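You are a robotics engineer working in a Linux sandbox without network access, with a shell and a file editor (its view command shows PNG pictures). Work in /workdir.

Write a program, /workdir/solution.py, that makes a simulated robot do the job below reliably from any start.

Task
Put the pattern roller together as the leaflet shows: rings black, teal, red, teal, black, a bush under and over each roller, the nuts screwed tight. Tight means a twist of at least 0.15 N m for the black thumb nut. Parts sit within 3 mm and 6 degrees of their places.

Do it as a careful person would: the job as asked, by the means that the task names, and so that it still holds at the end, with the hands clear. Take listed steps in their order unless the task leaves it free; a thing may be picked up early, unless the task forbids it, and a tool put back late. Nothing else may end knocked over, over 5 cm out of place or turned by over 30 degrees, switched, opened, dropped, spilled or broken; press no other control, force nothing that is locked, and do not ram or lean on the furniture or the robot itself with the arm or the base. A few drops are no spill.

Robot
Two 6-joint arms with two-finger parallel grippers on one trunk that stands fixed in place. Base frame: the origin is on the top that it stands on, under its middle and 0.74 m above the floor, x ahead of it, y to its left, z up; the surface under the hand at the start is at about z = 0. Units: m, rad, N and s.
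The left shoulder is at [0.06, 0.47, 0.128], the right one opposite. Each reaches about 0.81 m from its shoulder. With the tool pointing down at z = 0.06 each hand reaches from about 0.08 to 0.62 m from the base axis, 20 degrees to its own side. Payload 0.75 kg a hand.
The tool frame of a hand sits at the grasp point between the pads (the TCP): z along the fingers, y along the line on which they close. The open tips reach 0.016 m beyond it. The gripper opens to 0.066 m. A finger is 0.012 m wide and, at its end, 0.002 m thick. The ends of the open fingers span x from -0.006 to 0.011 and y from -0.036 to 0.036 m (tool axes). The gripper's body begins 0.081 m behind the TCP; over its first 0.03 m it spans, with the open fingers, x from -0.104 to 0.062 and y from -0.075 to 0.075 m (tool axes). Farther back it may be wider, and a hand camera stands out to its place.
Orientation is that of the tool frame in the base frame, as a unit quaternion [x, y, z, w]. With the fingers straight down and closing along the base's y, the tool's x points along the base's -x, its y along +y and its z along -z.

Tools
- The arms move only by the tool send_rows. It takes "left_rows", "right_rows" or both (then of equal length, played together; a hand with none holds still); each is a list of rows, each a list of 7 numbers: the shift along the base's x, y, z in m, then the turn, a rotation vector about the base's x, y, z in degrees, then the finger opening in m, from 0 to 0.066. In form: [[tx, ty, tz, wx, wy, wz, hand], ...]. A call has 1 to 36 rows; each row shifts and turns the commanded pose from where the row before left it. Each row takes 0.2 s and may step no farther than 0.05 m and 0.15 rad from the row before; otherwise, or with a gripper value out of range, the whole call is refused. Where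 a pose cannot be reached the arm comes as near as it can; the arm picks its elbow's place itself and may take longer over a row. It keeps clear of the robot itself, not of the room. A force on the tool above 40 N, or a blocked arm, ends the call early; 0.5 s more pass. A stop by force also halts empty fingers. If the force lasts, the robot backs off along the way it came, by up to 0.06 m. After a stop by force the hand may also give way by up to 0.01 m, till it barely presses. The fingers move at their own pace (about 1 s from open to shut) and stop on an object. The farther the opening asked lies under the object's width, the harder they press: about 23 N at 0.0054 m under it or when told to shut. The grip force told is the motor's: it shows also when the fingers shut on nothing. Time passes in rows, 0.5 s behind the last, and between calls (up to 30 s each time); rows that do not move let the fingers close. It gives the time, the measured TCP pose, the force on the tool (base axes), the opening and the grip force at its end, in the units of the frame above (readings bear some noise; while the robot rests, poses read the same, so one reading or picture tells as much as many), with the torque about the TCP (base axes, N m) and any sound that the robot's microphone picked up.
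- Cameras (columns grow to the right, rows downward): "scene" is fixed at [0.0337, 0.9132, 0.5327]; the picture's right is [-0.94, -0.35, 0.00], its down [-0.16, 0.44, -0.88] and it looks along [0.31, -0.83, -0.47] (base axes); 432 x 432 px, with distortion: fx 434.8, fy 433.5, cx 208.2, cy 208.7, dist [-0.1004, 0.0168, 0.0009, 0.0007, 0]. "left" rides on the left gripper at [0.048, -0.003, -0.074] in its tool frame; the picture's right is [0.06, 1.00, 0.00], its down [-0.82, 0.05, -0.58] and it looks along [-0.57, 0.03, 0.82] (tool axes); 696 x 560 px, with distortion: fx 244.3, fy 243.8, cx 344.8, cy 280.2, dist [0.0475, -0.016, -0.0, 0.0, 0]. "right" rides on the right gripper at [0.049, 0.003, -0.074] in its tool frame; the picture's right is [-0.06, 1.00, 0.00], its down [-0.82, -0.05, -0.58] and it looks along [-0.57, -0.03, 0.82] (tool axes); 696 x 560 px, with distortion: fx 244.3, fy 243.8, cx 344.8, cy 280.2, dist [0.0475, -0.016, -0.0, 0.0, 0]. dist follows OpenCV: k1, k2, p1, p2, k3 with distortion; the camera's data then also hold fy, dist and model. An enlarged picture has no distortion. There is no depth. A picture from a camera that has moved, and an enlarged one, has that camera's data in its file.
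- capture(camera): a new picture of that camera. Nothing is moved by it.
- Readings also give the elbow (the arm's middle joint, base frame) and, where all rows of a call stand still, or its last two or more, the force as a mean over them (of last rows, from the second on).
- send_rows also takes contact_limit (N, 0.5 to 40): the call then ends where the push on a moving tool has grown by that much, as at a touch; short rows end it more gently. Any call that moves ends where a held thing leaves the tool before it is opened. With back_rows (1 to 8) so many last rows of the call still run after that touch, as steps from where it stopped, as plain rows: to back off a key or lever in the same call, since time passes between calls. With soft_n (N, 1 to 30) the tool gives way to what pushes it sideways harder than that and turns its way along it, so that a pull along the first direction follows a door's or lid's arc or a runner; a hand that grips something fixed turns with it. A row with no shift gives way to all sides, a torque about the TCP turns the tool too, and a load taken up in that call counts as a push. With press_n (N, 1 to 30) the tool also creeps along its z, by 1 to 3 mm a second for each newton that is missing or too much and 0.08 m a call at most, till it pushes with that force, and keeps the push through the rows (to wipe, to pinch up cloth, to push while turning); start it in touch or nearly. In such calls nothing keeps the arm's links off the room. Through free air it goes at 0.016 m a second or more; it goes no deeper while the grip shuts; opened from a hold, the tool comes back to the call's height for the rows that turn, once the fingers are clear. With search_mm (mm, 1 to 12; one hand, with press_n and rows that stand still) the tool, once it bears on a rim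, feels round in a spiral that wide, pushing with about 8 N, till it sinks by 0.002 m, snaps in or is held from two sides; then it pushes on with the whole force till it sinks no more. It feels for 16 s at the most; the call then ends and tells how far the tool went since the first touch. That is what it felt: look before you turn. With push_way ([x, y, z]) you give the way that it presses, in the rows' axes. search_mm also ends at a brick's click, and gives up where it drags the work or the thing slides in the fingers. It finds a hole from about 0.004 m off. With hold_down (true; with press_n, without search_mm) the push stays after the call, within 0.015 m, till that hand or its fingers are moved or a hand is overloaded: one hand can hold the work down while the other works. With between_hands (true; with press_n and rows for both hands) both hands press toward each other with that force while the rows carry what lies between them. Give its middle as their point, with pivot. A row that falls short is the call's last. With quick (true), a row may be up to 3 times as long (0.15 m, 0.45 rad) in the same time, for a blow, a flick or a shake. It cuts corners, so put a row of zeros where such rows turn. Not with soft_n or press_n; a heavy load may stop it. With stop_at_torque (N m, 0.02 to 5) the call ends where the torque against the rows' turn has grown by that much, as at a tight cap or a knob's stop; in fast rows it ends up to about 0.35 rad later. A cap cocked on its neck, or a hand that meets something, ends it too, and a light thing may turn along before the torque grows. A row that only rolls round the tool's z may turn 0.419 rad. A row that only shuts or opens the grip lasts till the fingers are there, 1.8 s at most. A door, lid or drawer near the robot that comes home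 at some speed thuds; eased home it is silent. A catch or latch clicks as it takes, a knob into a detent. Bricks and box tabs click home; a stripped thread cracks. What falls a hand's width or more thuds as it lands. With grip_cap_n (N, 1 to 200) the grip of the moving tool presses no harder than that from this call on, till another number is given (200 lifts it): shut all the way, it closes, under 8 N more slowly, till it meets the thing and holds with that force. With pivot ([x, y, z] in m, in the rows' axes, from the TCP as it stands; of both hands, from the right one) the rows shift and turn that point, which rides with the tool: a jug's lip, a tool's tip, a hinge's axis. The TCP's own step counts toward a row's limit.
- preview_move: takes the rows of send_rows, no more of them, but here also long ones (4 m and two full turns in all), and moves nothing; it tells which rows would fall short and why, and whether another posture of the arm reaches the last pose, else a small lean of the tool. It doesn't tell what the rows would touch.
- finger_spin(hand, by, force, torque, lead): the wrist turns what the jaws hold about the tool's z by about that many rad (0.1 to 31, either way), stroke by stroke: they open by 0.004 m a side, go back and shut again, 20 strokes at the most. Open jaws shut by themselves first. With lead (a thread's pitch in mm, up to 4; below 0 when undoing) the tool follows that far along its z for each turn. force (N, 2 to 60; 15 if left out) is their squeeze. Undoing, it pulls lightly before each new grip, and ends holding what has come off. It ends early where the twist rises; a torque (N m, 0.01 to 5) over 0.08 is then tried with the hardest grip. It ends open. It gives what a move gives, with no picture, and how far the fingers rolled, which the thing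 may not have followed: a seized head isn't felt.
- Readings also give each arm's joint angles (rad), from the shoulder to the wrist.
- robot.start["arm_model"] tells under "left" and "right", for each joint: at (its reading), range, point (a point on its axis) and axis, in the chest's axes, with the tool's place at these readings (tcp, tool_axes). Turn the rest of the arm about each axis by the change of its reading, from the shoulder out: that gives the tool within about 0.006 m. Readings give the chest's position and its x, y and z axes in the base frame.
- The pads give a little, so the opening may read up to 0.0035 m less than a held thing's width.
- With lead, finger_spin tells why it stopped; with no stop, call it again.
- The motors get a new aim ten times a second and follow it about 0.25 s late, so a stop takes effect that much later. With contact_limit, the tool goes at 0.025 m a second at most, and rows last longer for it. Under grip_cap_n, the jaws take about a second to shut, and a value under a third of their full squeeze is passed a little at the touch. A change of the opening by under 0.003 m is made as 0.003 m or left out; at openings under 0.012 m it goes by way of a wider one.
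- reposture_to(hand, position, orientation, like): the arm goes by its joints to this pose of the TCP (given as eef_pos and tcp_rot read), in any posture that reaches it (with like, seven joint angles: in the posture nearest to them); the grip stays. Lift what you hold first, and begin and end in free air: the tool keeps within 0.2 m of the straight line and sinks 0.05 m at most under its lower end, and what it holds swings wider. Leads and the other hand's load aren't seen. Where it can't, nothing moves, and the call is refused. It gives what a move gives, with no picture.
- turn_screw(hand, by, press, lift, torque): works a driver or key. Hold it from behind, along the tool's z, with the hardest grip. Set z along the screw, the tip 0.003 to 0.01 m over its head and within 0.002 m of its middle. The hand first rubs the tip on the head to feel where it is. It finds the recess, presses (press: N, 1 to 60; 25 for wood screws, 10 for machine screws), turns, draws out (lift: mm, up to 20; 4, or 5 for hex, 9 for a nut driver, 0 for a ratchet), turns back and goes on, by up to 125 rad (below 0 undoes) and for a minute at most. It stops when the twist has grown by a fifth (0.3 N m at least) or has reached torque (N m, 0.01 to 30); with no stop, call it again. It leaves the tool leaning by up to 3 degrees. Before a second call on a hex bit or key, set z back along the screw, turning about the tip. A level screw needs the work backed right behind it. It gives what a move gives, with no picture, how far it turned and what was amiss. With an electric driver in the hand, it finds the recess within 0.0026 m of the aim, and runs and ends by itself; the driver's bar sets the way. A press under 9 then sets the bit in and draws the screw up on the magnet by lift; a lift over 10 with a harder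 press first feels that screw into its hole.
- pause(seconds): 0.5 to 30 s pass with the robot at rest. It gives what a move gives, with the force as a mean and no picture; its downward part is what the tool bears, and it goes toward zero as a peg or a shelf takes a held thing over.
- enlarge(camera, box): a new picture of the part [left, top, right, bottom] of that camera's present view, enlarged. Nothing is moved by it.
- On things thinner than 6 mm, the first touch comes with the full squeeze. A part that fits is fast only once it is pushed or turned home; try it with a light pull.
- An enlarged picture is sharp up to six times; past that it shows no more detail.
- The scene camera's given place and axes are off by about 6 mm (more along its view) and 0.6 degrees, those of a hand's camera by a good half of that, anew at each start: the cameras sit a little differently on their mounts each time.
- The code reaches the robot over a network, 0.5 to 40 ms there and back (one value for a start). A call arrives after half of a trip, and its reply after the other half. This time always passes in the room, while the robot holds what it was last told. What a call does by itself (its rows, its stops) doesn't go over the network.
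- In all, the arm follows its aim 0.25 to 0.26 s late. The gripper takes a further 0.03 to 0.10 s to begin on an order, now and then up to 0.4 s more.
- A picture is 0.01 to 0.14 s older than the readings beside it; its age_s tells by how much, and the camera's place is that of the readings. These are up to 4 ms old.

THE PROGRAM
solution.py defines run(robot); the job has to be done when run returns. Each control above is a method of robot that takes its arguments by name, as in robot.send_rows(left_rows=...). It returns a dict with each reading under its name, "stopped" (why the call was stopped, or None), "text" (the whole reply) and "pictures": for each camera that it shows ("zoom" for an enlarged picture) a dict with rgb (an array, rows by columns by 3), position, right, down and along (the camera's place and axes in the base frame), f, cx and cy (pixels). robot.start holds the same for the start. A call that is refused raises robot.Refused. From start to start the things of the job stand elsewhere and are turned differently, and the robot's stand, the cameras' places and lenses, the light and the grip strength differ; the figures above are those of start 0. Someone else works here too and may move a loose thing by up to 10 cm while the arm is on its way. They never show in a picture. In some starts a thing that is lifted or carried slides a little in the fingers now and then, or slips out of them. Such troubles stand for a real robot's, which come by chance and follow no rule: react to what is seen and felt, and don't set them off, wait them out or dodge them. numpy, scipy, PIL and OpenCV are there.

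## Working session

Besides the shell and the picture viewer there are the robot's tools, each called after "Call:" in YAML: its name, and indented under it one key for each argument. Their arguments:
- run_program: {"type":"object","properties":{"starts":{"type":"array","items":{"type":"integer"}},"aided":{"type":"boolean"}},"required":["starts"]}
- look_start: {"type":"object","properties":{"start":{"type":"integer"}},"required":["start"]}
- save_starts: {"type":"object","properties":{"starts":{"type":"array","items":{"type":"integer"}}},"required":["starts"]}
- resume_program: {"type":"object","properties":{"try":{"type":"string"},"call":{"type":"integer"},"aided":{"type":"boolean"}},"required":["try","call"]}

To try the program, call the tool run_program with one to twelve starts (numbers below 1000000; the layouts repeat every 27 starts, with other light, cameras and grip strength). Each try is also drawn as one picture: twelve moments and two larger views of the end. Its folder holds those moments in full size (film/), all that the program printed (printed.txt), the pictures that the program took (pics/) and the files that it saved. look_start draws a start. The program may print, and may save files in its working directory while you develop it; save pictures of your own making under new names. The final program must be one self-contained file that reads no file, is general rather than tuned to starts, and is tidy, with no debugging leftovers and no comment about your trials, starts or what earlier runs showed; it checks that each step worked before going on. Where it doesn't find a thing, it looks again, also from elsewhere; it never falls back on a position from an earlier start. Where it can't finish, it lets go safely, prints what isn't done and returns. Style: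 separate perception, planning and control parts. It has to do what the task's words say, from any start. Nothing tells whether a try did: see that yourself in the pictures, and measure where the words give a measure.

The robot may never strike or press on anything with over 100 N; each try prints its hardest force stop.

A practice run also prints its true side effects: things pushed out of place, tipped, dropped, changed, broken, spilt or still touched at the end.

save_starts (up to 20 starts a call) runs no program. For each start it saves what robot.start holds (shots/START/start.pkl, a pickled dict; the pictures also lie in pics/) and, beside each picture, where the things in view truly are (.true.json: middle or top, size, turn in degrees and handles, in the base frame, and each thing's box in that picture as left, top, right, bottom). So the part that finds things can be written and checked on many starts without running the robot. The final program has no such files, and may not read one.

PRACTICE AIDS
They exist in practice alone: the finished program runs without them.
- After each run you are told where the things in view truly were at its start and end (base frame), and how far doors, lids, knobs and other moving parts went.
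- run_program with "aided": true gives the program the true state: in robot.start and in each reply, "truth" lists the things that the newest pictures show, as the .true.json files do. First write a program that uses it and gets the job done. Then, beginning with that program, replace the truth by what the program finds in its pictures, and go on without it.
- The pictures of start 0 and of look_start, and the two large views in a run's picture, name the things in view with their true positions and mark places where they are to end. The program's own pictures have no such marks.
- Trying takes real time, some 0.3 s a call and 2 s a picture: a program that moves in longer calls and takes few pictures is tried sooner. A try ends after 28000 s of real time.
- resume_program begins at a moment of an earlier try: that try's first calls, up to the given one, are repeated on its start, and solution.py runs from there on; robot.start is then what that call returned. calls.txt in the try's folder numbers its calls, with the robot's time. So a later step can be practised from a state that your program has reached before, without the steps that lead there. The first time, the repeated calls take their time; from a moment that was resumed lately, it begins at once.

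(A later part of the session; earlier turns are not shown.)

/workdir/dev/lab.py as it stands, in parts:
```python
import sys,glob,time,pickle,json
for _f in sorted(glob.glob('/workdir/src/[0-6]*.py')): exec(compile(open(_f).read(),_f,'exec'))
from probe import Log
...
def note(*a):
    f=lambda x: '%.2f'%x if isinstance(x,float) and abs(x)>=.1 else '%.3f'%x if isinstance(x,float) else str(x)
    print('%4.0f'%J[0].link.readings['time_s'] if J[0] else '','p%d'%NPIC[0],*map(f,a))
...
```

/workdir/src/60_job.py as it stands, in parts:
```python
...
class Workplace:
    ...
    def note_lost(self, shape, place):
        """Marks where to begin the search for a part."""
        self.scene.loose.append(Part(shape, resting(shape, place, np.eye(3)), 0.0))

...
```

```bash
cd /workdir && sed -n 261,520p src/60_job.py
```

```text
         *[(NUT, stud, SHOULDER + PLATE.height) for stud in (POST, END_ROD, MIDDLE_ROD)]]
WRIST_END, FINGERTIPS, TIGHT = 2.8, 16 * MM * EZ, 0.15
NUT_OPENING, ABOVE_NUT = NUT.width + 13 * MM, 15 * MM * EZ
STUD_NAMES = {END_ROD: "end rod", MIDDLE_ROD: "middle rod", POST: "square post"}


class Job(Workplace):
    steps_done = 0

    def plan(self, hand, part, seat):
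        choice = [SPINNING_HOLD] if part.shape is NUT and seat.stud is not None else None
        return plan_transfer(hand.model, self.scene, self.other_arm(hand), part, seat, hand.q, choice)

    def best_plan(self, part, seat):
        plans = [(self.plan(hand, part, seat), hand) for hand in self.hands]
        return min((plan for plan in plans if plan[0]), key=lambda plan: plan[0].cost + 0.15 * (plan[1] in self.parked), default=None)

    def nearest_hands(self, place):
        return sorted(self.hands, key=lambda hand: norm(hand.model.links(hand.q)[0] - place))

    def fetch(self, shape, seat):
        """Takes a part so that it can go on its seat, setting it down elsewhere first if need be. Returns the hand."""
        for _ in range(4):
            if not self.scene.trusted(shape):
                self.search(shape, self.nearest_hands(next((part.place for part in self.scene.loose if part.shape is shape), EY)))
            options = [(part, self.best_plan(part, seat)) for part in self.scene.trusted(shape)]
            part, plan = min(options, key=lambda option: option[0].failures + 0.6 * (option[1] is None)
                             + 2 * max(0.0, 0.65 - option[0].merit) + norm(option[0].place))
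            part.failures += 1
            self.examine(plan[1] if plan else self.nearest_hands(part.place)[0], part)
            plan = self.best_plan(part, seat)
            if plan:
                note("plan", plan[1].side, round(plan[0].cost, 2), plan[0].hold.held[:3, 2], plan[0].opening, plan[0].back)
                self.take(plan[1], part, plan[0])
                return plan[1]
            self.restage(part, seat)
        raise Trouble(f"no {shape.name} could be taken the right way")

    def restage(self, part, seat):
        """Moves a part to where it can be taken the right way, or at least turns it a step toward upright."""
        stages = [(LYING, False)] if part.shape is HANDLE else [(UPRIGHT, True), (UPRIGHT, False), (LYING, False)]
        for (tilts, last), hand in itertools.product(stages, self.nearest_hands(part.place)):
            spots = free_spots(self.scene, part, [each.model for each in (self.hands if last else [hand])])
            seats = [board_seat(part.shape, spot, tilts) for spot in spots if not last or self.can_finish_from(part, spot, seat)]
            for k, stage in enumerate(seats[:3]):
                pick = self.plan(hand, part, stage)
                if pick:
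                    note("restage", hand.side, tilts[0], last, stage.poses[0][0][:3, 3] / MM, round(pick.cost, 2), pick.hold.held[:3, 2])
                    self.take(hand, part, pick)
                    self.put_down(hand, seats[k:])
                    part.failures = -1
                    return
        raise Trouble(f"the {part.shape.name} can't be gripped where it lies")

    def can_finish_from(self, part, spot, seat):
        was, part.T = part.T, resting(part.shape, spot, np.eye(3))
        plan = self.best_plan(part, seat)
        part.T = was
        return plan is not None

    def line_up(self, hand, seat):
        """Brings the held part over its stud by sight. Returns the tool's pose at the seat, and the put."""
        part, put = hand.load, self.plan_put(hand, seat)
        if put is None:
            raise Trouble(f"the {part.shape.name} is held so that it can't go on")
        over = shifted(put.pose @ inverse(part.T), seat.hover * EZ)
        self.travel(hand, inspection_posture(self.space(hand), over, seat.stud, part.solids, hand.present_lens()))
        self.look_round(hand)
        tip = np.array([(0, seat.stud, z) for z in (SHOULDER - 0.01, TIP)])
        view = self.look(hand, np.vstack([tip, apply(hand.tool, part.points)]), finest=0.8 * part.shape.finest)
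        self.measure_load(hand, view)
        view.screens = [Placed(solid, hand.model.tool(view.q)) for solid in part.solids]
        cage = fit_cage(view, self.scene.screens(view, bench=False))
        note("cage", round(cage.score, 2), cage.count, (apply(cage.T, tip[1]) - tip[1]) / MM, turn_vector(cage.T[:3, :3]) / DEG)
        T = (cage.T if worth(cage) > 0.3 else pose()) @ put.pose @ inverse(part.T)
        if hand.tool[2, 3] < T[2, 3] + seat.hover - 5 * MM:
            self.travel(hand, hand.posture(shifted(T, (seat.hover + 6 * MM) * EZ)))
        off = hand.settle(shifted(T, seat.hover * EZ), 0.5 * MM, point=apply(part.T, -part.shape.height / 2 * EZ))
        note("settled", off / MM, gap(shifted(T, seat.hover * EZ), hand.tool)[3:] / DEG)
        return T, put

    def feel_down(self, hand, T):
        """Lowers the tool to T; where the part catches, rubs it in. Tells whether it got there."""
        for attempt in range(7):
            if attempt:
                hand.rub(shifted(T, (short - 4.5 * MM) * EZ), (2.2 + 0.3 * attempt) * MM, np.array([0, 90]) * DEG + 0.6 * attempt)
            hand.slide(T, 4 * MM)
            note("down", gap(T, hand.tool)[:3] / MM, hand.reading("wrist_force"))
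            short = hand.tool[2, 3] - T[2, 3]
            if short < 4.5 * MM:
                return True
        return False

    def thread_on(self, hand, seat):
        T, put = self.line_up(hand, seat)
        past_tip = seat.hover - 16 * MM
        for rise in [past_tip] * int(past_tip > seat.entered + 4 * MM) + [seat.entered]:
            if not self.feel_down(hand, shifted(T, rise * EZ)):
                hand.slide(shifted(T, (seat.hover + 6 * MM) * EZ))
                raise Trouble(f"the {hand.load.shape.name} didn't go on")
        if put.release < seat.entered:
            hand.slide(shifted(T, put.release * EZ), 10 * MM)
            short = hand.tool[2, 3] - T[2, 3] - put.release
            if short > 3 * MM:
                hand.slide(shifted(T, (put.release - min(short, 8 * MM)) * EZ))
            note("seat", short / MM, gap(shifted(T, put.release * EZ), hand.tool)[:3] / MM, hand.reading("wrist_force"), put.release / MM)
        self.let_go(hand, T, seat.hover, self.scene.mounted).T = put.pose

    def check_seated(self, hand, part):
        """Makes sure that a part sits where it belongs, if need be from other sides."""
        eyes = []
        for _ in range(3):
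            if eyes:
                screens = self.scene.screens(without=part)
                self.travel(hand, viewpoint(self.space(hand, WIDE_OPEN), hand.q, part.points, screens, 0.08, eyes), WIDE_OPEN)
                self.look_round(hand)
            view = self.look(hand, part.points, finest=part.shape.finest)
            eyes.append(view.eye)
            fit = fit_part([view], part.shape, part.T, 2.5 * MM, self.scene.screens(view, part), tip=0.03)
            off = fit.T[:3, 3] - part.place - 1.5 * MM * EZ
            note("seated", round(fit.score, 2), fit.count, gap(part.T, fit.T)[:3] / MM, gap(part.T, fit.T)[3:] / DEG)
            if worth(fit) > 0.45 and norm(off) < 4 * MM:
                return
        self.give_up_on(part)
        raise Trouble(f"the {part.shape.name} isn't on its seat")

    def give_up_on(self, part):
        self.scene.mounted.remove(part)
        self.note_lost(part.shape, part.place)

    def start_nut(self, hand, seat):
        """Presses the held nut on its stud and gives it the first turn. Returns the middle of its seat."""
        T, put = self.line_up(hand, seat)
        part, foot = hand.load, apply(T @ hand.load.T, -NUT.height / 2 * EZ)
        hand.slide(shifted(T, 2 * MM * EZ), 3 * MM)
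        note("on stud", (apply(hand.tool @ part.T, -NUT.height / 2 * EZ) - foot) / MM, hand.q[5])
        hand.load, part.T = None, put.pose
        self.scene.mounted.append(part)
        try:
            twist = hand.roll(WRIST_END, 0.25)
            note("started", (apply(hand.tool, FINGERTIPS) - foot) / MM, twist)
        finally:
            self.leave_nut(hand)
        return foot

    def leave_nut(self, hand):
        hand.grip(NUT_OPENING)
        hand.slide(shifted(hand.model.tool(hand.wish), ABOVE_NUT))

    def return_to_nut(self, hand, part):
        """Brings the open fingers over a nut that is on its stud. Returns the middle of its seat."""
        foot = part.place - NUT.height / 2 * EZ
        poses = [pose(foot + FINGERTIPS + ABOVE_NUT + 10 * MM * EZ, R @ DOWN) for R in BEARINGS]
        postures = [q for q in map(hand.model.solve, poses) if q is not None]
        if not postures:
            raise Trouble(f"the {hand.side} hand can't reach the nut")
        self.travel(hand, min(postures, key=lambda q: abs(q[5] + WRIST_END)), NUT_OPENING)
        self.look_round(hand)
        view = self.look(hand, part.points, finest=NUT.finest)
        fit = fit_part([view], NUT, shifted(part.T, 4 * MM * EZ), 3 * MM, self.scene.screens(view, part), tip=0.05)
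        note("nut again", round(fit.score, 2), fit.count, gap(part.T, fit.T)[:3] / MM)
        return foot + (fit.T[:3, 3] - part.place) * (0.5, 0.5, 0) * (worth(fit) > 0.4)

    def grip_nut(self, hand, tips):
        """From above a nut, grips it with the fingertips at this point."""
        R = hand.model.tool(hand.wish)[:3, :3]
        T = pose(tips + FINGERTIPS, swing(R[:, 2], -EZ) @ R)
        off = hand.settle(shifted(T, ABOVE_NUT), 1.2 * MM)
        hand.slide(T)
        short = hand.tool[2, 3] - T[2, 3]
        if short > 1.5 * MM:
            hand.slide(shifted(T, (0.5 * MM - min(short, 5 * MM)) * EZ))
        note("at nut", off / MM, short / MM, (apply(hand.tool, FINGERTIPS) - tips) / MM)
        return abs(hand.grip(0) - NUT.width) < 6 * MM

    def tighten(self, hand, part, foot, quick_strokes):
        """Turns a nut stroke by stroke, after the quick ones in short steps, till it holds well against the twist asked."""
        free, twists = [], [0.0]
        for stroke in range(12):
            free.append(hand.roll(-WRIST_END))
            quick_strokes *= twists[-1] < 0.8 * TIGHT
            try:
                if not self.grip_nut(hand, foot + (7 + max(0, quick_strokes - stroke)) * MM * EZ):
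                    self.give_up_on(part)
                    raise Trouble("the thumb nut isn't on its stud")
                twists = [0.0] * 10
                while hand.wish[5] < WRIST_END:
                    step = 2 * WRIST_END if stroke < quick_strokes else 0.4 if twists[-1] < 0.5 * TIGHT else 0.1
                    twists.append(hand.roll(min(WRIST_END, hand.wish[5] + step)) - np.median(free))
                    if np.mean(twists[-2:]) > 2 * TIGHT or np.mean(twists[-10:]) > 1.4 * TIGHT:
                        return
            finally:
                note("turned", stroke, free[-1], (np.array(twists[10:]) * 100).astype(int), hand.wish[5], hand.width / MM, (apply(hand.tool, FINGERTIPS) - foot) / MM)
                self.leave_nut(hand)
        raise Trouble("the thumb nut doesn't get tight")

    def screw_on(self, hand, seat, started):
        foot = self.return_to_nut(hand, self.scene.mounted[-1]) if started else self.start_nut(hand, seat)
        self.tighten(hand, self.scene.mounted[-1], foot, 0 if started else 3)

    def do_step(self, shape, stud, bottom):
        seat, before, hand = stud_seat(shape, stud, bottom), len(self.scene.mounted), None
        for _ in range(12):
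            try:
                started = len(self.scene.mounted) > before
                if not started:
                    hand = self.holder() or self.fetch(shape, seat)
                if shape is NUT:
                    self.screw_on(hand, seat, started)
                elif not started:
                    self.thread_on(hand, seat)
                return self.check_seated(hand, self.scene.mounted[-1])
            except Trouble as trouble:
                print(f"{shape.name}, {STUD_NAMES[stud]}: {trouble}")
                self.recover()
        raise Trouble(f"the {shape.name} isn't on the {STUD_NAMES[stud]}")

    def recover(self):
        """Notes a part that has left the fingers, and sets one down that has failed twice as it is held."""
        hand = self.holder()
        if hand and not hand.has_load:
            self.note_lost(hand.load.shape, hand.tool[:3, 3])
            hand.load = None
        elif hand:
            hand.load.failures += 1
            if hand.load.failures > 1:
                with contextlib.suppress(Trouble):
                    self.set_aside(hand)

    def do(self, steps):
        for step in steps:
            note("==", step[0].name, STUD_NAMES[step[1]])
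            self.do_step(*step)
            self.steps_done += 1

    def withdraw(self):
        """Sets down what is still held, and takes both hands clear."""
        for hand in sorted(self.hands, key=lambda hand: hand in self.parked):
            for action in (self.set_aside,) * bool(hand.load and hand.has_load) + (self.park,):
                try:
                    action(hand)
                except Trouble as trouble:
                    print(f"Withdrawing the {hand.side} hand: {trouble}")


def run(robot):
    job = Job(robot)
    try:
        job.get_bearings()
        job.do(STEPS)
        print("The pattern roller is assembled.")
    except Trouble as trouble:
        missing = ", ".join(f"{shape.name} ({STUD_NAMES[stud]})" for shape, stud, _ in STEPS[job.steps_done:])
        print(f"Stopped because {trouble}. Not done: {missing}.")
    job.withdraw()
```

```bash
cd /workdir && cat > dev/build.py <<'EOF'
"""src/*.py -> a self-contained program (default /workdir/final.py); reports unused names."""
import ast,glob,re,sys
out=sys.argv[1] if len(sys.argv)>1 else '/workdir/final.py'
text=''.join(open(f).read() for f in sorted(glob.glob('/workdir/src/[0-6]*.py')))
lines=[l for l in text.split('\n') if not l.strip().startswith('note(')]
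text='\n'.join(lines)
tree=ast.parse(text)
# assignments of a call to a local that is never read become plain calls
drop=[]
for fn in ast.walk(tree):
    if isinstance(fn,ast.FunctionDef):
        read={n.id for n in ast.walk(fn) if isinstance(n,ast.Name) and isinstance(n.ctx,ast.Load)}
        for n in ast.walk(fn):
            if isinstance(n,ast.Assign) and len(n.targets)==1 and isinstance(n.targets[0],ast.Name) and n.targets[0].id not in read:
                drop.append((n.lineno,n.targets[0].id,isinstance(n.value,ast.Call)))
for ln,name,call in drop:
    print('unused local',name,'line',ln,':',lines[ln-1].strip()[:90])
    if call: lines[ln-1]=lines[ln-1].replace(name+' = ','',1)
text='\n'.join(lines)
text=re.sub(r'\n{4,}','\n\n\n',text).rstrip()+'\n'
tree=ast.parse(text); words=re.findall(r'[A-Za-z_]\w*',text)
for n in ast.walk(tree):
    names=[n.name] if isinstance(n,(ast.FunctionDef,ast.ClassDef)) else [n.id] if isinstance(n,ast.Name) and isinstance(n.ctx,ast.Store) else [n.attr] if isinstance(n,ast.Attribute) and isinstance(n.ctx,ast.Store) else [n.arg] if isinstance(n,ast.arg) else []
    for name in names:
        if words.count(name)<2 and name not in('run','_') and not name.startswith('__'): print('only once:',name,'line',n.lineno)
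assert 'note(' not in text.replace('note_lost(','')
print('lines',text.count('\n'),'longest',max(map(len,text.split('\n'))))
open(out,'w').write(text)
EOF
python dev/build.py && python -c "import final" ; ls runs | tail -8; cat dev/sum.py; df -h /workdir | tail -1; du -sh runs
```

```text
unused local off line 2053 : off = hand.settle(shifted(T, seat.hover * EZ), 0.5 * MM, point=apply(part.T, -part.shape.h
unused local twist line 2110 : twist = hand.roll(WRIST_END, 0.25)
unused local off line 2136 : off = hand.settle(shifted(T, ABOVE_NUT), 1.2 * MM)
lines 2220 longest 147
026_start2
027_start2
028_start108
028_start109
028_start111
028_start115
028_start116
028_start117
"sum.py RUN : troubles and step times of each start"
import sys,glob,re
for d in sorted(glob.glob(f'/workdir/runs/{sys.argv[1]}*')):
    try: L=open(d+'/out.txt').read().split('\n')
    except: L=open(d+'/printed.txt').read().split('\n')
    print('#',d.split('/')[-1],' '.join(l.split()[3]+':'+l.split()[0] for l in L if ' step ' in l and ' call ' in l), [l for l in L if ' end cpu' in l])
    t='';last=None;n=0
    for l in L:
        if re.match(r'\s*\d+ p\d+',l):
            t=' '.join(l.split()[:2])
            if 'restage' in l: print('   ',l[:110])
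        elif l and not l.startswith(' ') and not l.startswith('Traceback'):
            if l==last: n+=1; continue
            if n: print('      x',n+1)
            print('   ',t,l[:150]); last=l; n=0
    if n: print('      x',n+1)
/dev/vda        252G  2.5G   79G   4% /
773M	runs
```

```bash
cd /workdir && cat dev/probe.py | head -40; free -m; ls -la runs/028_start109 | head -30; du -sh runs/028_start109; tail -3 runs/028_start109/out.txt
```

```text
import time, pickle, numpy as np
from scipy.spatial.transform import Rotation as Rot
np.set_printoptions(precision=4, suppress=True, linewidth=170)
class Log:
    def __init__(s, robot):
        s.r=robot; s.log=[]; s.start=robot.start; s.last=robot.start; s.Refused=robot.Refused
        s.log.append(('start',{},{k:v for k,v in robot.start.items() if k!='pictures'},{c:{k:v for k,v in p.items() if k!='rgb'} for c,p in robot.start.get('pictures',{}).items()},0))
    def __getattr__(s,name):
        def f(**kw):
            t=time.time()
            r=getattr(s.r,name)(**kw)
            s.log.append((name,kw,{k:v for k,v in r.items() if k!='pictures'},{c:{k:v for k,v in p.items() if k!='rgb'} for c,p in r.get('pictures',{}).items()},time.time()-t))
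            if 'left_eef_pos' in r or 'right_eef_pos' in r: s.last={**s.last,**r}
            return r
        return f
    def save(s):
        pickle.dump(s.log,open('log.pkl','wb'))

DOWN=np.array([[-1.,0,0],[0,1,0],[0,0,-1]])
def Rz(d): return Rot.from_euler('z',d,degrees=True).as_matrix()
def Ry(d): return Rot.from_euler('y',d,degrees=True).as_matrix()
def Rx(d): return Rot.from_euler('x',d,degrees=True).as_matrix()
def tool(yaw=0,pitch=0,roll=0):
    "pitch>0: fingers point forward (away from camera side)"
    return Rz(yaw)@Ry(-pitch)@Rx(roll)@DOWN
class Arm:
    def __init__(s,L,side):
        s.L=L; s.side=side; s.p,s.R=s.read(); s.w=L.last[side+'_width']; s.w=min(s.w,0.066)
    def read(s):
        r=s.L.last
        return np.array(r[s.side+'_eef_pos']),Rot.from_quat(r[s.side+'_tcp_rot']).as_matrix()
    def rows(s,p,R,w=None,step=0.04,astep=0.14,n=None):
        p=np.array(p,float); w=s.w if w is None else w
        dv=Rot.from_matrix(R@s.R.T).as_rotvec(); dp=p-s.p
        n=n or int(max(1,np.ceil(np.linalg.norm(dp)/step),np.ceil(np.linalg.norm(dv)/astep)))
        s.p,s.R,s.w=p,R,w
        return [[*map(float,dp/n),*map(float,np.degrees(dv/n)),float(w)]]*n
    def send(s,rows,**kw):
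        while rows:
            r=s.L.send_rows(**{s.side+'_rows':rows[:36]},**kw); rows=rows[36:]
               total        used        free      shared  buff/cache   available
Mem:            3984         341        3590          13         276        3643
Swap:              0           0           0
total 6436
drwxr-xr-x  4 agent agent    4096 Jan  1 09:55 .
drwxr-xr-x 33 agent agent    4096 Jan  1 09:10 ..
-rw-r--r--  1 agent agent   16034 Jan  1  1970 calls.txt
drwxr-xr-x  2 agent agent    4096 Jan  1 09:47 film
-rw-r--r--  1 agent agent 1087408 Jan  1  1970 film.png
-rw-r--r--  1 agent agent 2903419 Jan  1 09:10 first.pkl
-rw-r--r--  1 agent agent 1408047 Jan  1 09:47 log.pkl
-rw-r--r--  1 agent agent   16965 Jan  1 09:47 out.txt
drwxr-xr-x  2 agent agent   20480 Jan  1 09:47 pics
-rw-r--r--  1 agent agent       0 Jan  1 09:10 printed.txt
-rw-r--r--  1 agent agent    3200 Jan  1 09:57 reg.pkl
-rw-r--r--  1 agent agent     180 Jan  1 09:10 solution.py
-rw-r--r--  1 agent agent   25070 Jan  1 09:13 state0.pkl
-rw-r--r--  1 agent agent   26194 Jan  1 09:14 state1.pkl
-rw-r--r--  1 agent agent   41432 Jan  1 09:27 state10.pkl
-rw-r--r--  1 agent agent   42555 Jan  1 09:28 state11.pkl
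-rw-r--r--  1 agent agent   43681 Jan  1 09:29 state12.pkl
-rw-r--r--  1 agent agent   45933 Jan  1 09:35 state13.pkl
-rw-r--r--  1 agent agent   49877 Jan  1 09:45 state14.pkl
-rw-r--r--  1 agent agent   27884 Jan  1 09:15 state2.pkl
-rw-r--r--  1 agent agent   30136 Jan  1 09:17 state3.pkl
-rw-r--r--  1 agent agent   30910 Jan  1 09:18 state4.pkl
-rw-r--r--  1 agent agent   32599 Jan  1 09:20 state5.pkl
-rw-r--r--  1 agent agent   33725 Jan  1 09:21 state6.pkl
-rw-r--r--  1 agent agent   38054 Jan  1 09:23 state7.pkl
-rw-r--r--  1 agent agent   39177 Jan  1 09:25 state8.pkl
-rw-r--r--  1 agent agent   40306 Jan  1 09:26 state9.pkl
-rw-r--r--  1 agent agent   63603 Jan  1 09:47 state_end.pkl
-rw-r--r--  1 agent agent  454635 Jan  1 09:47 views.pkl
85M	runs/028_start109
    raise Trouble(f"the {shape.name} isn't on the {STUD_NAMES[stud]}")
lab.Trouble: the thumb nut isn't on the middle rod
1135 p186 end cpu 60
```

Call:
run_program:
  starts: [136,138,139,142,143,144,148,150,155,159]

```text
start 136: the program ran to its end; ended at 23 s after 12 calls; force stops 0; side effects: none; picture: runs/029_start136/film.png
truly, at the start (base frame, m): white bush middle [0.479, 0.224, 0.019], turned -75.0 degrees; white bush middle [0.522, 0.312, 0.012], turned 112.0 degrees; white bush middle [0.483, 0.438, 0.019], turned -59.0 degrees; white bush middle [0.33, 0.424, 0.019], turned -29.0 degrees; foam feed roller middle [0.342, -0.091, 0.062], turned 70.0 degrees; black stripe ring middle [0.205, 0.436, 0.021], turned 54.0 degrees; teal dot ring middle [0.177, 0.145, 0.02], turned 35.0 degrees; red leaf ring middle [0.281, 0.172, 0.032], turned 142.0 degrees; teal dot ring middle [0.357, 0.27, 0.023], turned -95.0 degrees; black stripe ring middle [0.371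, 0.193, 0.021], turned -178.0 degrees; roller handle middle [0.198, -0.188, 0.043], turned -47.0 degrees; blue side plate middle [0.455, 0.04, 0.029], turned -90.0 degrees; black thumb nut middle [0.53, -0.359, 0.01], turned 15.0 degrees; black thumb nut middle [0.404, -0.303, 0.024], turned -82.0 degrees; black thumb nut middle [0.354, -0.377, 0.024], turned -154.0 degrees; roller cage middle [0.33, 0.04, 0.094], turned -90.0 degrees
truly, at the end (base frame, m): white bush middle [0.479, 0.224, 0.019], turned -75.0 degrees; white bush middle [0.483, 0.438, 0.019], turned -59.0 degrees; white bush middle [0.33, 0.424, 0.019], turned -29.0 degrees; foam feed roller middle [0.342, -0.091, 0.062], turned 70.0 degrees; black stripe ring middle [0.205, 0.436, 0.021], turned 54.0 degrees; teal dot ring middle [0.177, 0.145, 0.02], turned 35.0 degrees; red leaf ring middle [0.281, 0.172, 0.032], turned 142.0 degrees; teal dot ring middle [0.357, 0.27, 0.023], turned -95.0 degrees; black stripe ring middle [0.371, 0.193, 0.021], turned -178.0 degrees; roller handle middle [0.198, -0.188, 0.043], turned -47.0 degrees; blue side plate middle [0.455, 0.04, 0.029], turned -90.0 degrees; black thumb nut middle [0.53, -0.359, 0.01], turned 15.0 degrees; black thumb nut middle [0.404, -0.303, 0.024], turned -82.0 degrees; black thumb nut middle [0.354, -0.377, 0.024], turned -154.0 degrees; cork block middle [0.35, -0.49, 0.014], turned 0.0 degrees; roller cage middle [0.33, 0.04, 0.094], turned -90.0 degrees

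start 138: the program ran to its end; ended at 1373 s after 889 calls; force stops 0; side effects: none; picture: runs/029_start138/film.png
truly, at the start (base frame, m): white bush middle [0.414, 0.088, 0.019], turned 17.0 degrees; white bush middle [0.424, 0.284, 0.019], turned -135.0 degrees; white bush middle [0.527, 0.353, 0.005], turned -19.0 degrees; foam feed roller middle [0.393, -0.066, 0.062], turned 1.0 degrees; black stripe ring middle [0.209, 0.418, 0.021], turned 78.0 degrees; teal dot ring middle [0.206, 0.159, 0.023], turned 123.0 degrees; red leaf ring middle [0.167, 0.258, 0.027], turned -10.0 degrees; teal dot ring middle [0.273, 0.266, 0.023], turned 21.0 degrees; black stripe ring middle [0.344, 0.17, 0.021], turned -132.0 degrees; roller handle middle [0.265, -0.277, 0.07], turned -90.0 degrees; blue side plate middle [0.455, 0.04, 0.029], turned -90.0 degrees; black thumb nut middle [0.475, -0.319, 0.024], turned -79.0 degrees; black thumb nut middle [0.196, -0.255, 0.024], turned -68.0 degrees; black thumb nut middle [0.129, -0.147, 0.012], turned -140.0 degrees; roller cage middle [0.33, 0.04, 0.094], turned -90.0 degrees; roller board middle [0.35, 0.02, 0.027], turned -90.0 degrees
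truly, at the end (base frame, m): foam feed roller middle [0.329, 0.041, 0.098], turned 17.0 degrees; black stripe ring middle [0.33, 0.094, 0.056], turned -66.0 degrees; teal dot ring middle [0.33, 0.094, 0.071], turned 76.0 degrees; red leaf ring middle [0.33, 0.094, 0.098], turned 96.0 degrees; teal dot ring middle [0.33, 0.093, 0.124], turned 81.0 degrees; black stripe ring middle [0.33, 0.093, 0.139], turned -103.0 degrees; roller handle middle [0.329, -0.074, 0.098], turned -90.0 degrees; blue side plate middle [0.33, 0.04, 0.159], turned -90.0 degrees; black thumb nut middle [0.33, 0.093, 0.172], turned -122.0 degrees; black thumb nut middle [0.33, -0.013, 0.172], turned -112.0 degrees; black thumb nut middle [0.33, 0.04, 0.172], turned 169.0 degrees; cork block middle [0.35, -0.49, 0.014], turned 0.0 degrees; putty tub middle [0.345, -0.575, 0.019], turned -90.0 degrees; chalk box middle [0.35, -0.658, 0.011], turned 0.0 degrees; green t-shirt middle [0.106, -0.715, 0.042], its own corners (two of the hem, then the upper outer ends) [[-0.017, -0.717, 0.004], [0.121, -0.695, 0.001], [0.014, -0.841, 0.002], [0.033, -0.653, 0.001]], the middle of its top edge [0.235, -0.745, 0.004], 13% lying open; red scrap tray middle [0.155, 0.735, 0.018], turned -90.0 degrees

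start 139: the program ran to its end; ended at 749 s after 490 calls; force stops 0; side effects: none; picture: runs/029_start139/film.png
truly, at the start (base frame, m): white bush middle [0.341, 0.181, 0.019], turned 84.0 degrees; white bush middle [0.358, 0.405, 0.019], turned 2.0 degrees; white bush middle [0.451, 0.327, 0.019], turned -147.0 degrees; white bush middle [0.418, 0.266, 0.019], turned 9.0 degrees; foam feed roller middle [0.367, -0.137, 0.062], turned -26.0 degrees; black stripe ring middle [0.212, 0.411, 0.021], turned 76.0 degrees; teal dot ring middle [0.195, 0.161, 0.023], turned 13.0 degrees; red leaf ring middle [0.317, 0.296, 0.032], turned -161.0 degrees; teal dot ring middle [0.197, 0.291, 0.023], turned 104.0 degrees; black stripe ring middle [0.444, 0.196, 0.021], turned -23.0 degrees; roller handle middle [0.265, -0.277, 0.07], turned -90.0 degrees; blue side plate middle [0.455, 0.04, 0.029], turned -90.0 degrees; black thumb nut middle [0.557, -0.378, 0.01], turned -10.0 degrees; black thumb nut middle [0.394, -0.426, 0.01], turned -91.0 degrees; black thumb nut middle [0.329, -0.208, 0.024], turned -35.0 degrees; roller cage middle [0.33, 0.04, 0.094], turned -90.0 degrees
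truly, at the end (base frame, m): foam feed roller middle [0.367, -0.137, 0.062], turned -26.0 degrees; black stripe ring middle [0.212, 0.411, 0.021], turned 76.0 degrees; teal dot ring middle [0.33, 0.094, 0.071], turned 89.0 degrees; red leaf ring middle [0.33, 0.094, 0.098], turned 141.0 degrees; teal dot ring middle [0.329, 0.094, 0.124], turned 57.0 degrees; black stripe ring middle [0.329, 0.094, 0.056], turned -35.0 degrees; roller handle middle [0.265, -0.277, 0.07], turned -90.0 degrees; blue side plate middle [0.455, 0.04, 0.029], turned -90.0 degrees; black thumb nut middle [0.557, -0.378, 0.01], turned -10.0 degrees; black thumb nut middle [0.394, -0.426, 0.01], turned -91.0 degrees; black thumb nut middle [0.329, -0.208, 0.024], turned -35.0 degrees; cork block middle [0.35, -0.49, 0.014], turned 0.0 degrees; putty tub middle [0.345, -0.575, 0.019], turned -90.0 degrees; chalk box middle [0.35, -0.658, 0.011], turned 0.0 degrees; green t-shirt middle [0.106, -0.715, 0.042], its own corners (two of the hem, then the upper outer ends) [[-0.017, -0.717, 0.004], [0.121, -0.695, 0.001], [0.014, -0.841, 0.002], [0.033, -0.653, 0.001]], the middle of its top edge [0.235, -0.744, 0.004], 13% lying open; red scrap tray middle [0.155, 0.735, 0.018], turned -90.0 degrees

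start 142: the program ran to its end; ended at 1362 s after 901 calls; force stops 0; side effects: none; picture: runs/029_start142/film.png
truly, at the start (base frame, m): white bush middle [0.402, 0.099, 0.019], turned -90.0 degrees; white bush middle [0.196, 0.403, 0.019], turned -164.0 degrees; white bush middle [0.389, 0.366, 0.019], turned -52.0 degrees; white bush middle [0.454, 0.452, 0.011], turned -179.0 degrees; foam feed roller middle [0.386, -0.162, 0.062], turned -72.0 degrees; black stripe ring middle [0.33, 0.429, 0.021], turned 168.0 degrees; teal dot ring middle [0.224, 0.059, 0.023], turned -16.0 degrees; red leaf ring middle [0.32, 0.334, 0.032], turned 50.0 degrees; teal dot ring middle [0.179, 0.176, 0.02], turned -17.0 degrees; black stripe ring middle [0.379, 0.162, 0.021], turned -85.0 degrees; roller handle middle [0.265, -0.277, 0.07], turned -90.0 degrees; blue side plate middle [0.455, 0.04, 0.029], turned -90.0 degrees; black thumb nut middle [0.556, -0.278, 0.01], turned 89.0 degrees; black thumb nut middle [0.288, -0.153, 0.024], turned -109.0 degrees; black thumb nut middle [0.418, -0.359, 0.024], turned 11.0 degrees; roller cage middle [0.33, 0.04, 0.094], turned -90.0 degrees
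truly, at the end (base frame, m): foam feed roller middle [0.33, 0.041, 0.098], turned -40.0 degrees; black stripe ring middle [0.331, 0.093, 0.056], turned -150.0 degrees; teal dot ring middle [0.33, 0.093, 0.124], turned -27.0 degrees; red leaf ring middle [0.33, 0.094, 0.098], turned -41.0 degrees; teal dot ring middle [0.33, 0.094, 0.071], turned 90.0 degrees; black stripe ring middle [0.33, 0.094, 0.139], turned -59.0 degrees; roller handle middle [0.329, -0.074, 0.098], turned -90.0 degrees; blue side plate middle [0.33, 0.04, 0.159], turned -90.0 degrees; black thumb nut middle [0.33, 0.04, 0.171], turned 44.0 degrees; black thumb nut middle [0.33, 0.093, 0.171], turned -24.0 degrees; black thumb nut middle [0.33, -0.013, 0.172], turned 34.0 degrees; cork block middle [0.35, -0.49, 0.014], turned 0.0 degrees; putty tub middle [0.345, -0.575, 0.019], turned -90.0 degrees; chalk box middle [0.35, -0.658, 0.011], turned 0.0 degrees; green t-shirt middle [0.106, -0.715, 0.042], its own corners (two of the hem, then the upper outer ends) [[-0.017, -0.717, 0.004], [0.121, -0.695, 0.001], [0.014, -0.841, 0.002], [0.033, -0.653, 0.001]], the middle of its top edge [0.235, -0.745, 0.004], 13% lying open; red scrap tray middle [0.155, 0.735, 0.018], turned -90.0 degrees

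start 143: the program ran to its end; ended at 612 s after 348 calls; force stops 0; side effects: none; picture: runs/029_start143/film.png
truly, at the start (base frame, m): white bush middle [0.423, -0.014, 0.019], turned -175.0 degrees; white bush middle [0.47, 0.396, 0.019], turned 147.0 degrees; white bush middle [0.415, 0.272, 0.019], turned -5.0 degrees; white bush middle [0.373, 0.41, 0.019], turned -42.0 degrees; foam feed roller middle [0.488, -0.209, 0.062], turned 117.0 degrees; black stripe ring middle [0.215, 0.366, 0.021], turned 135.0 degrees; teal dot ring middle [0.2, 0.218, 0.023], turned -173.0 degrees; red leaf ring middle [0.247, 0.046, 0.032], turned 62.0 degrees; teal dot ring middle [0.312, 0.249, 0.023], turned 89.0 degrees; black stripe ring middle [0.406, 0.158, 0.021], turned 53.0 degrees; roller handle middle [0.181, -0.093, 0.036], turned 86.0 degrees; blue side plate middle [0.469, 0.026, 0.029], turned -90.0 degrees; black thumb nut middle [0.521, -0.327, 0.024], turned 170.0 degrees; black thumb nut middle [0.366, -0.334, 0.024], turned 126.0 degrees; black thumb nut middle [0.3, -0.403, 0.024], turned 174.0 degrees; roller cage middle [0.344, 0.026, 0.094], turned -90.0 degrees
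truly, at the end (base frame, m): white bush middle [0.423, -0.014, 0.019], turned -175.0 degrees; white bush middle [0.344, 0.078, 0.15], turned 117.0 degrees; foam feed roller middle [0.344, 0.026, 0.098], turned 177.0 degrees; black stripe ring middle [0.343, 0.079, 0.056], turned -146.0 degrees; teal dot ring middle [0.343, 0.079, 0.071], turned 96.0 degrees; red leaf ring middle [0.344, 0.078, 0.098], turned 90.0 degrees; teal dot ring middle [0.343, 0.079, 0.124], turned -46.0 degrees; black stripe ring middle [0.344, 0.079, 0.139], turned 66.0 degrees; roller handle middle [0.181, -0.093, 0.036], turned 86.0 degrees; blue side plate middle [0.469, 0.026, 0.029], turned -90.0 degrees; black thumb nut middle [0.521, -0.327, 0.024], turned 170.0 degrees; black thumb nut middle [0.366, -0.334, 0.024], turned 126.0 degrees; black thumb nut middle [0.3, -0.403, 0.024], turned 174.0 degrees; cork block middle [0.35, -0.49, 0.014], turned 0.0 degrees; putty tub middle [0.345, -0.575, 0.019], turned -90.0 degrees; chalk box middle [0.35, -0.658, 0.011], turned 0.0 degrees

start 144: the program ran to its end; ended at 1206 s after 795 calls; force stops 0; side effects: none; picture: runs/029_start144/film.png
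truly, at the start (base frame, m): white bush middle [0.414, 0.128, 0.019], turned -107.0 degrees; white bush middle [0.282, 0.436, 0.019], turned -151.0 degrees; white bush middle [0.303, 0.374, 0.019], turned -131.0 degrees; white bush middle [0.394, 0.475, 0.005], turned -49.0 degrees; foam feed roller middle [0.321, -0.141, 0.062], turned 9.0 degrees; black stripe ring middle [0.529, 0.419, 0.016], turned 12.0 degrees; teal dot ring middle [0.165, 0.235, 0.017], turned 156.0 degrees; red leaf ring middle [0.198, 0.356, 0.032], turned -140.0 degrees; teal dot ring middle [0.18, 0.037, 0.021], turned 180.0 degrees; black stripe ring middle [0.365, 0.24, 0.021], turned -90.0 degrees; roller handle middle [0.213, -0.211, 0.027], turned 37.0 degrees; blue side plate middle [0.455, 0.04, 0.029], turned -90.0 degrees; black thumb nut middle [0.454, -0.326, 0.024], turned -87.0 degrees; black thumb nut middle [0.24, -0.085, 0.024], turned -98.0 degrees; black thumb nut middle [0.309, -0.287, 0.024], turned -147.0 degrees; roller cage middle [0.33, 0.04, 0.094], turned -90.0 degrees
truly, at the end (base frame, m): foam feed roller middle [0.33, 0.039, 0.098], turned -41.0 degrees; black stripe ring middle [0.33, 0.092, 0.139], turned -94.0 degrees; teal dot ring middle [0.331, 0.092, 0.124], turned -98.0 degrees; red leaf ring middle [0.331, 0.092, 0.098], turned 111.0 degrees; teal dot ring middle [0.331, 0.092, 0.071], turned -108.0 degrees; black stripe ring middle [0.33, 0.092, 0.056], turned -169.0 degrees; roller handle middle [0.329, -0.075, 0.098], turned -90.0 degrees; blue side plate middle [0.33, 0.04, 0.159], turned -91.0 degrees; black thumb nut middle [0.33, 0.04, 0.172], turned -167.0 degrees; black thumb nut middle [0.33, -0.013, 0.172], turned 62.0 degrees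; black thumb nut middle [0.33, 0.093, 0.172], turned -104.0 degrees; cork block middle [0.35, -0.49, 0.014], turned 0.0 degrees; putty tub middle [0.345, -0.575, 0.019], turned -90.0 degrees; chalk box middle [0.35, -0.658, 0.011], turned 0.0 degrees; green t-shirt middle [0.106, -0.715, 0.042], its own corners (two of the hem, then the upper outer ends) [[-0.017, -0.717, 0.004], [0.121, -0.695, 0.001], [0.014, -0.841, 0.002], [0.033, -0.653, 0.001]], the middle of its top edge [0.235, -0.745, 0.004], 13% lying open; red scrap tray middle [0.155, 0.735, 0.018], turned -90.0 degrees

start 148: the program ran to its end; ended at 1105 s after 795 calls; force stops 0; side effects: none; picture: runs/029_start148/film.png
truly, at the start (base frame, m): white bush middle [0.338, 0.228, 0.019], turned 82.0 degrees; white bush middle [0.499, 0.271, 0.019], turned 148.0 degrees; white bush middle [0.448, 0.325, 0.019], turned 127.0 degrees; white bush middle [0.372, 0.413, 0.019], turned -29.0 degrees; foam feed roller middle [0.343, -0.106, 0.062], turned -176.0 degrees; black stripe ring middle [0.45, 0.392, 0.021], turned -110.0 degrees; teal dot ring middle [0.266, 0.34, 0.023], turned -128.0 degrees; red leaf ring middle [0.172, 0.293, 0.028], turned -35.0 degrees; teal dot ring middle [0.177, 0.119, 0.02], turned -164.0 degrees; black stripe ring middle [0.4, 0.172, 0.021], turned 18.0 degrees; roller handle middle [0.265, -0.277, 0.07], turned -90.0 degrees; blue side plate middle [0.455, 0.04, 0.029], turned -90.0 degrees; black thumb nut middle [0.492, -0.36, 0.024], turned -23.0 degrees; black thumb nut middle [0.318, -0.437, 0.01], turned 162.0 degrees; black thumb nut middle [0.246, -0.163, 0.024], turned 25.0 degrees; cork block middle [0.35, -0.49, 0.014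], turned 0.0 degrees
truly, at the end (base frame, m): foam feed roller middle [0.33, 0.041, 0.098], turned 110.0 degrees; black stripe ring middle [0.33, 0.093, 0.139], turned 157.0 degrees; teal dot ring middle [0.33, 0.093, 0.124], turned 129.0 degrees; red leaf ring middle [0.33, 0.093, 0.098], turned 72.0 degrees; teal dot ring middle [0.33, 0.094, 0.071], turned -59.0 degrees; black stripe ring middle [0.329, 0.093, 0.057], turned 22.0 degrees; roller handle middle [0.329, -0.074, 0.098], turned -91.0 degrees; blue side plate middle [0.33, 0.04, 0.159], turned -91.0 degrees; black thumb nut middle [0.33, 0.093, 0.172], turned -97.0 degrees; black thumb nut middle [0.33, 0.04, 0.172], turned 13.0 degrees; black thumb nut middle [0.33, -0.013, 0.172], turned -132.0 degrees; cork block middle [0.35, -0.49, 0.014], turned 0.0 degrees; putty tub middle [0.345, -0.575, 0.019], turned -90.0 degrees; chalk box middle [0.35, -0.658, 0.011], turned 0.0 degrees; green t-shirt middle [0.106, -0.715, 0.042], its own corners (two of the hem, then the upper outer ends) [[-0.017, -0.717, 0.004], [0.121, -0.695, 0.001], [0.014, -0.841, 0.002], [0.033, -0.653, 0.001]], the middle of its top edge [0.235, -0.745, 0.004], 13% lying open; red scrap tray middle [0.155, 0.735, 0.018], turned -90.0 degrees

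start 150: the program ran to its end; ended at 1274 s after 852 calls; force stops 1, the hardest at 46 N; side effects: none; picture: runs/029_start150/film.png
truly, at the start (base frame, m): white bush middle [0.393, 0.096, 0.019], turned 101.0 degrees; white bush middle [0.278, 0.448, 0.011], turned -164.0 degrees; white bush middle [0.522, 0.428, 0.012], turned 52.0 degrees; white bush middle [0.393, 0.403, 0.019], turned -107.0 degrees; foam feed roller middle [0.416, -0.112, 0.062], turned 164.0 degrees; black stripe ring middle [0.43, 0.264, 0.021], turned -151.0 degrees; teal dot ring middle [0.178, 0.12, 0.02], turned -65.0 degrees; red leaf ring middle [0.266, 0.086, 0.032], turned -177.0 degrees; teal dot ring middle [0.244, 0.317, 0.023], turned -56.0 degrees; black stripe ring middle [0.372, 0.17, 0.021], turned -163.0 degrees; roller handle middle [0.265, -0.277, 0.07], turned -90.0 degrees; blue side plate middle [0.455, 0.04, 0.029], turned -90.0 degrees; black thumb nut middle [0.432, -0.255, 0.024], turned -79.0 degrees; black thumb nut middle [0.313, -0.252, 0.024], turned -120.0 degrees; black thumb nut middle [0.191, -0.163, 0.024], turned -69.0 degrees; roller cage middle [0.33, 0.04, 0.094], turned -90.0 degrees
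truly, at the end (base frame, m): foam feed roller middle [0.329, 0.04, 0.098], turned 103.0 degrees; black stripe ring middle [0.33, 0.093, 0.057], turned -156.0 degrees; teal dot ring middle [0.33, 0.093, 0.071], turned 42.0 degrees; red leaf ring middle [0.33, 0.094, 0.098], turned 137.0 degrees; teal dot ring middle [0.33, 0.094, 0.124], turned -161.0 degrees; black stripe ring middle [0.33, 0.094, 0.139], turned -158.0 degrees; roller handle middle [0.329, -0.074, 0.098], turned -90.0 degrees; blue side plate middle [0.33, 0.041, 0.159], turned -90.0 degrees; black thumb nut middle [0.33, 0.04, 0.171], turned -10.0 degrees; black thumb nut middle [0.33, -0.012, 0.172], turned -108.0 degrees; black thumb nut middle [0.33, 0.093, 0.171], turned 53.0 degrees; cork block middle [0.35, -0.49, 0.014], turned 0.0 degrees; putty tub middle [0.345, -0.575, 0.019], turned -90.0 degrees; chalk box middle [0.35, -0.658, 0.011], turned 0.0 degrees; green t-shirt middle [0.106, -0.715, 0.042], its own corners (two of the hem, then the upper outer ends) [[-0.017, -0.717, 0.004], [0.121, -0.695, 0.001], [0.014, -0.841, 0.002], [0.033, -0.653, 0.001]], the middle of its top edge [0.235, -0.744, 0.004], 13% lying open; red scrap tray middle [0.155, 0.735, 0.018], turned -90.0 degrees

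start 155: the program ran to its end; ended at 1297 s after 865 calls; force stops 0; side effects: none; picture: runs/029_start155/film.png
truly, at the start (base frame, m): white bush middle [0.397, -0.027, 0.019], turned -61.0 degrees; white bush middle [0.483, 0.411, 0.019], turned -21.0 degrees; white bush middle [0.314, 0.447, 0.012], turned 171.0 degrees; white bush middle [0.542, 0.276, 0.005], turned 42.0 degrees; foam feed roller middle [0.382, -0.118, 0.062], turned -44.0 degrees; black stripe ring middle [0.29, 0.384, 0.021], turned 83.0 degrees; teal dot ring middle [0.179, 0.28, 0.021], turned -49.0 degrees; red leaf ring middle [0.365, 0.34, 0.032], turned -90.0 degrees; teal dot ring middle [0.245, 0.089, 0.023], turned 79.0 degrees; black stripe ring middle [0.353, 0.225, 0.021], turned 118.0 degrees; roller handle middle [0.265, -0.277, 0.07], turned -90.0 degrees; blue side plate middle [0.455, 0.04, 0.029], turned -90.0 degrees; black thumb nut middle [0.474, -0.351, 0.024], turned 111.0 degrees; black thumb nut middle [0.211, -0.225, 0.024], turned 57.0 degrees; black thumb nut middle [0.273, -0.031, 0.024], turned -1.0 degrees; roller cage middle [0.33, 0.04, 0.094], turned -90.0 degrees
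truly, at the end (base frame, m): foam feed roller middle [0.329, 0.041, 0.098], turned -106.0 degrees; black stripe ring middle [0.33, 0.094, 0.057], turned -74.0 degrees; teal dot ring middle [0.33, 0.094, 0.071], turned 63.0 degrees; red leaf ring middle [0.33, 0.094, 0.098], turned -153.0 degrees; teal dot ring middle [0.33, 0.094, 0.124], turned 78.0 degrees; black stripe ring middle [0.33, 0.094, 0.139], turned 147.0 degrees; roller handle middle [0.329, -0.074, 0.098], turned -90.0 degrees; blue side plate middle [0.33, 0.04, 0.159], turned -90.0 degrees; black thumb nut middle [0.33, 0.04, 0.171], turned -128.0 degrees; black thumb nut middle [0.33, -0.013, 0.172], turned -3.0 degrees; black thumb nut middle [0.33, 0.093, 0.171], turned 47.0 degrees; cork block middle [0.35, -0.49, 0.014], turned 0.0 degrees; putty tub middle [0.345, -0.575, 0.019], turned -90.0 degrees; chalk box middle [0.35, -0.658, 0.011], turned 0.0 degrees; green t-shirt middle [0.106, -0.715, 0.042], its own corners (two of the hem, then the upper outer ends) [[-0.017, -0.717, 0.004], [0.121, -0.695, 0.001], [0.014, -0.841, 0.002], [0.033, -0.653, 0.001]], the middle of its top edge [0.235, -0.745, 0.004], 13% lying open; red scrap tray middle [0.155, 0.735, 0.018], turned -90.0 degrees

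start 159: the program ran to its end; ended at 1220 s after 852 calls; force stops 0; side effects: none; picture: runs/029_start159/film.png
truly, at the start (base frame, m): white bush middle [0.475, -0.084, 0.019], turned 21.0 degrees; white bush middle [0.494, 0.358, 0.019], turned 104.0 degrees; white bush middle [0.446, 0.323, 0.019], turned 124.0 degrees; white bush middle [0.251, 0.451, 0.011], turned -1.0 degrees; foam feed roller middle [0.343, -0.099, 0.062], turned -146.0 degrees; black stripe ring middle [0.249, 0.376, 0.021], turned 95.0 degrees; teal dot ring middle [0.252, 0.172, 0.023], turned 152.0 degrees; red leaf ring middle [0.163, 0.065, 0.026], turned -111.0 degrees; teal dot ring middle [0.203, 0.285, 0.023], turned -77.0 degrees; black stripe ring middle [0.461, 0.234, 0.021], turned 36.0 degrees; roller handle middle [0.265, -0.277, 0.07], turned -90.0 degrees; blue side plate middle [0.455, 0.04, 0.029], turned -90.0 degrees; black thumb nut middle [0.506, -0.398, 0.024], turned -173.0 degrees; black thumb nut middle [0.224, -0.113, 0.024], turned 17.0 degrees; black thumb nut middle [0.167, -0.171, 0.01], turned -17.0 degrees; roller cage middle [0.33, 0.04, 0.094], turned -90.0 degrees
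truly, at the end (base frame, m): foam feed roller middle [0.329, 0.04, 0.098], turned 164.0 degrees; black stripe ring middle [0.33, 0.094, 0.139], turned -23.0 degrees; teal dot ring middle [0.33, 0.094, 0.071], turned 121.0 degrees; red leaf ring middle [0.33, 0.094, 0.098], turned -36.0 degrees; teal dot ring middle [0.33, 0.094, 0.124], turned -5.0 degrees; black stripe ring middle [0.33, 0.094, 0.057], turned -15.0 degrees; roller handle middle [0.329, -0.074, 0.098], turned -90.0 degrees; blue side plate middle [0.33, 0.04, 0.159], turned -90.0 degrees; black thumb nut middle [0.33, 0.04, 0.171], turned -90.0 degrees; black thumb nut middle [0.33, -0.013, 0.172], turned -134.0 degrees; black thumb nut middle [0.33, 0.093, 0.171], turned 112.0 degrees; cork block middle [0.35, -0.49, 0.014], turned 0.0 degrees; putty tub middle [0.345, -0.575, 0.019], turned -90.0 degrees; chalk box middle [0.35, -0.658, 0.011], turned 0.0 degrees; green t-shirt middle [0.106, -0.715, 0.042], its own corners (two of the hem, then the upper outer ends) [[-0.017, -0.717, 0.004], [0.121, -0.695, 0.001], [0.014, -0.841, 0.002], [0.033, -0.653, 0.001]], the middle of its top edge [0.235, -0.745, 0.004], 13% lying open; red scrap tray middle [0.155, 0.735, 0.018], turned -90.0 degrees
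```

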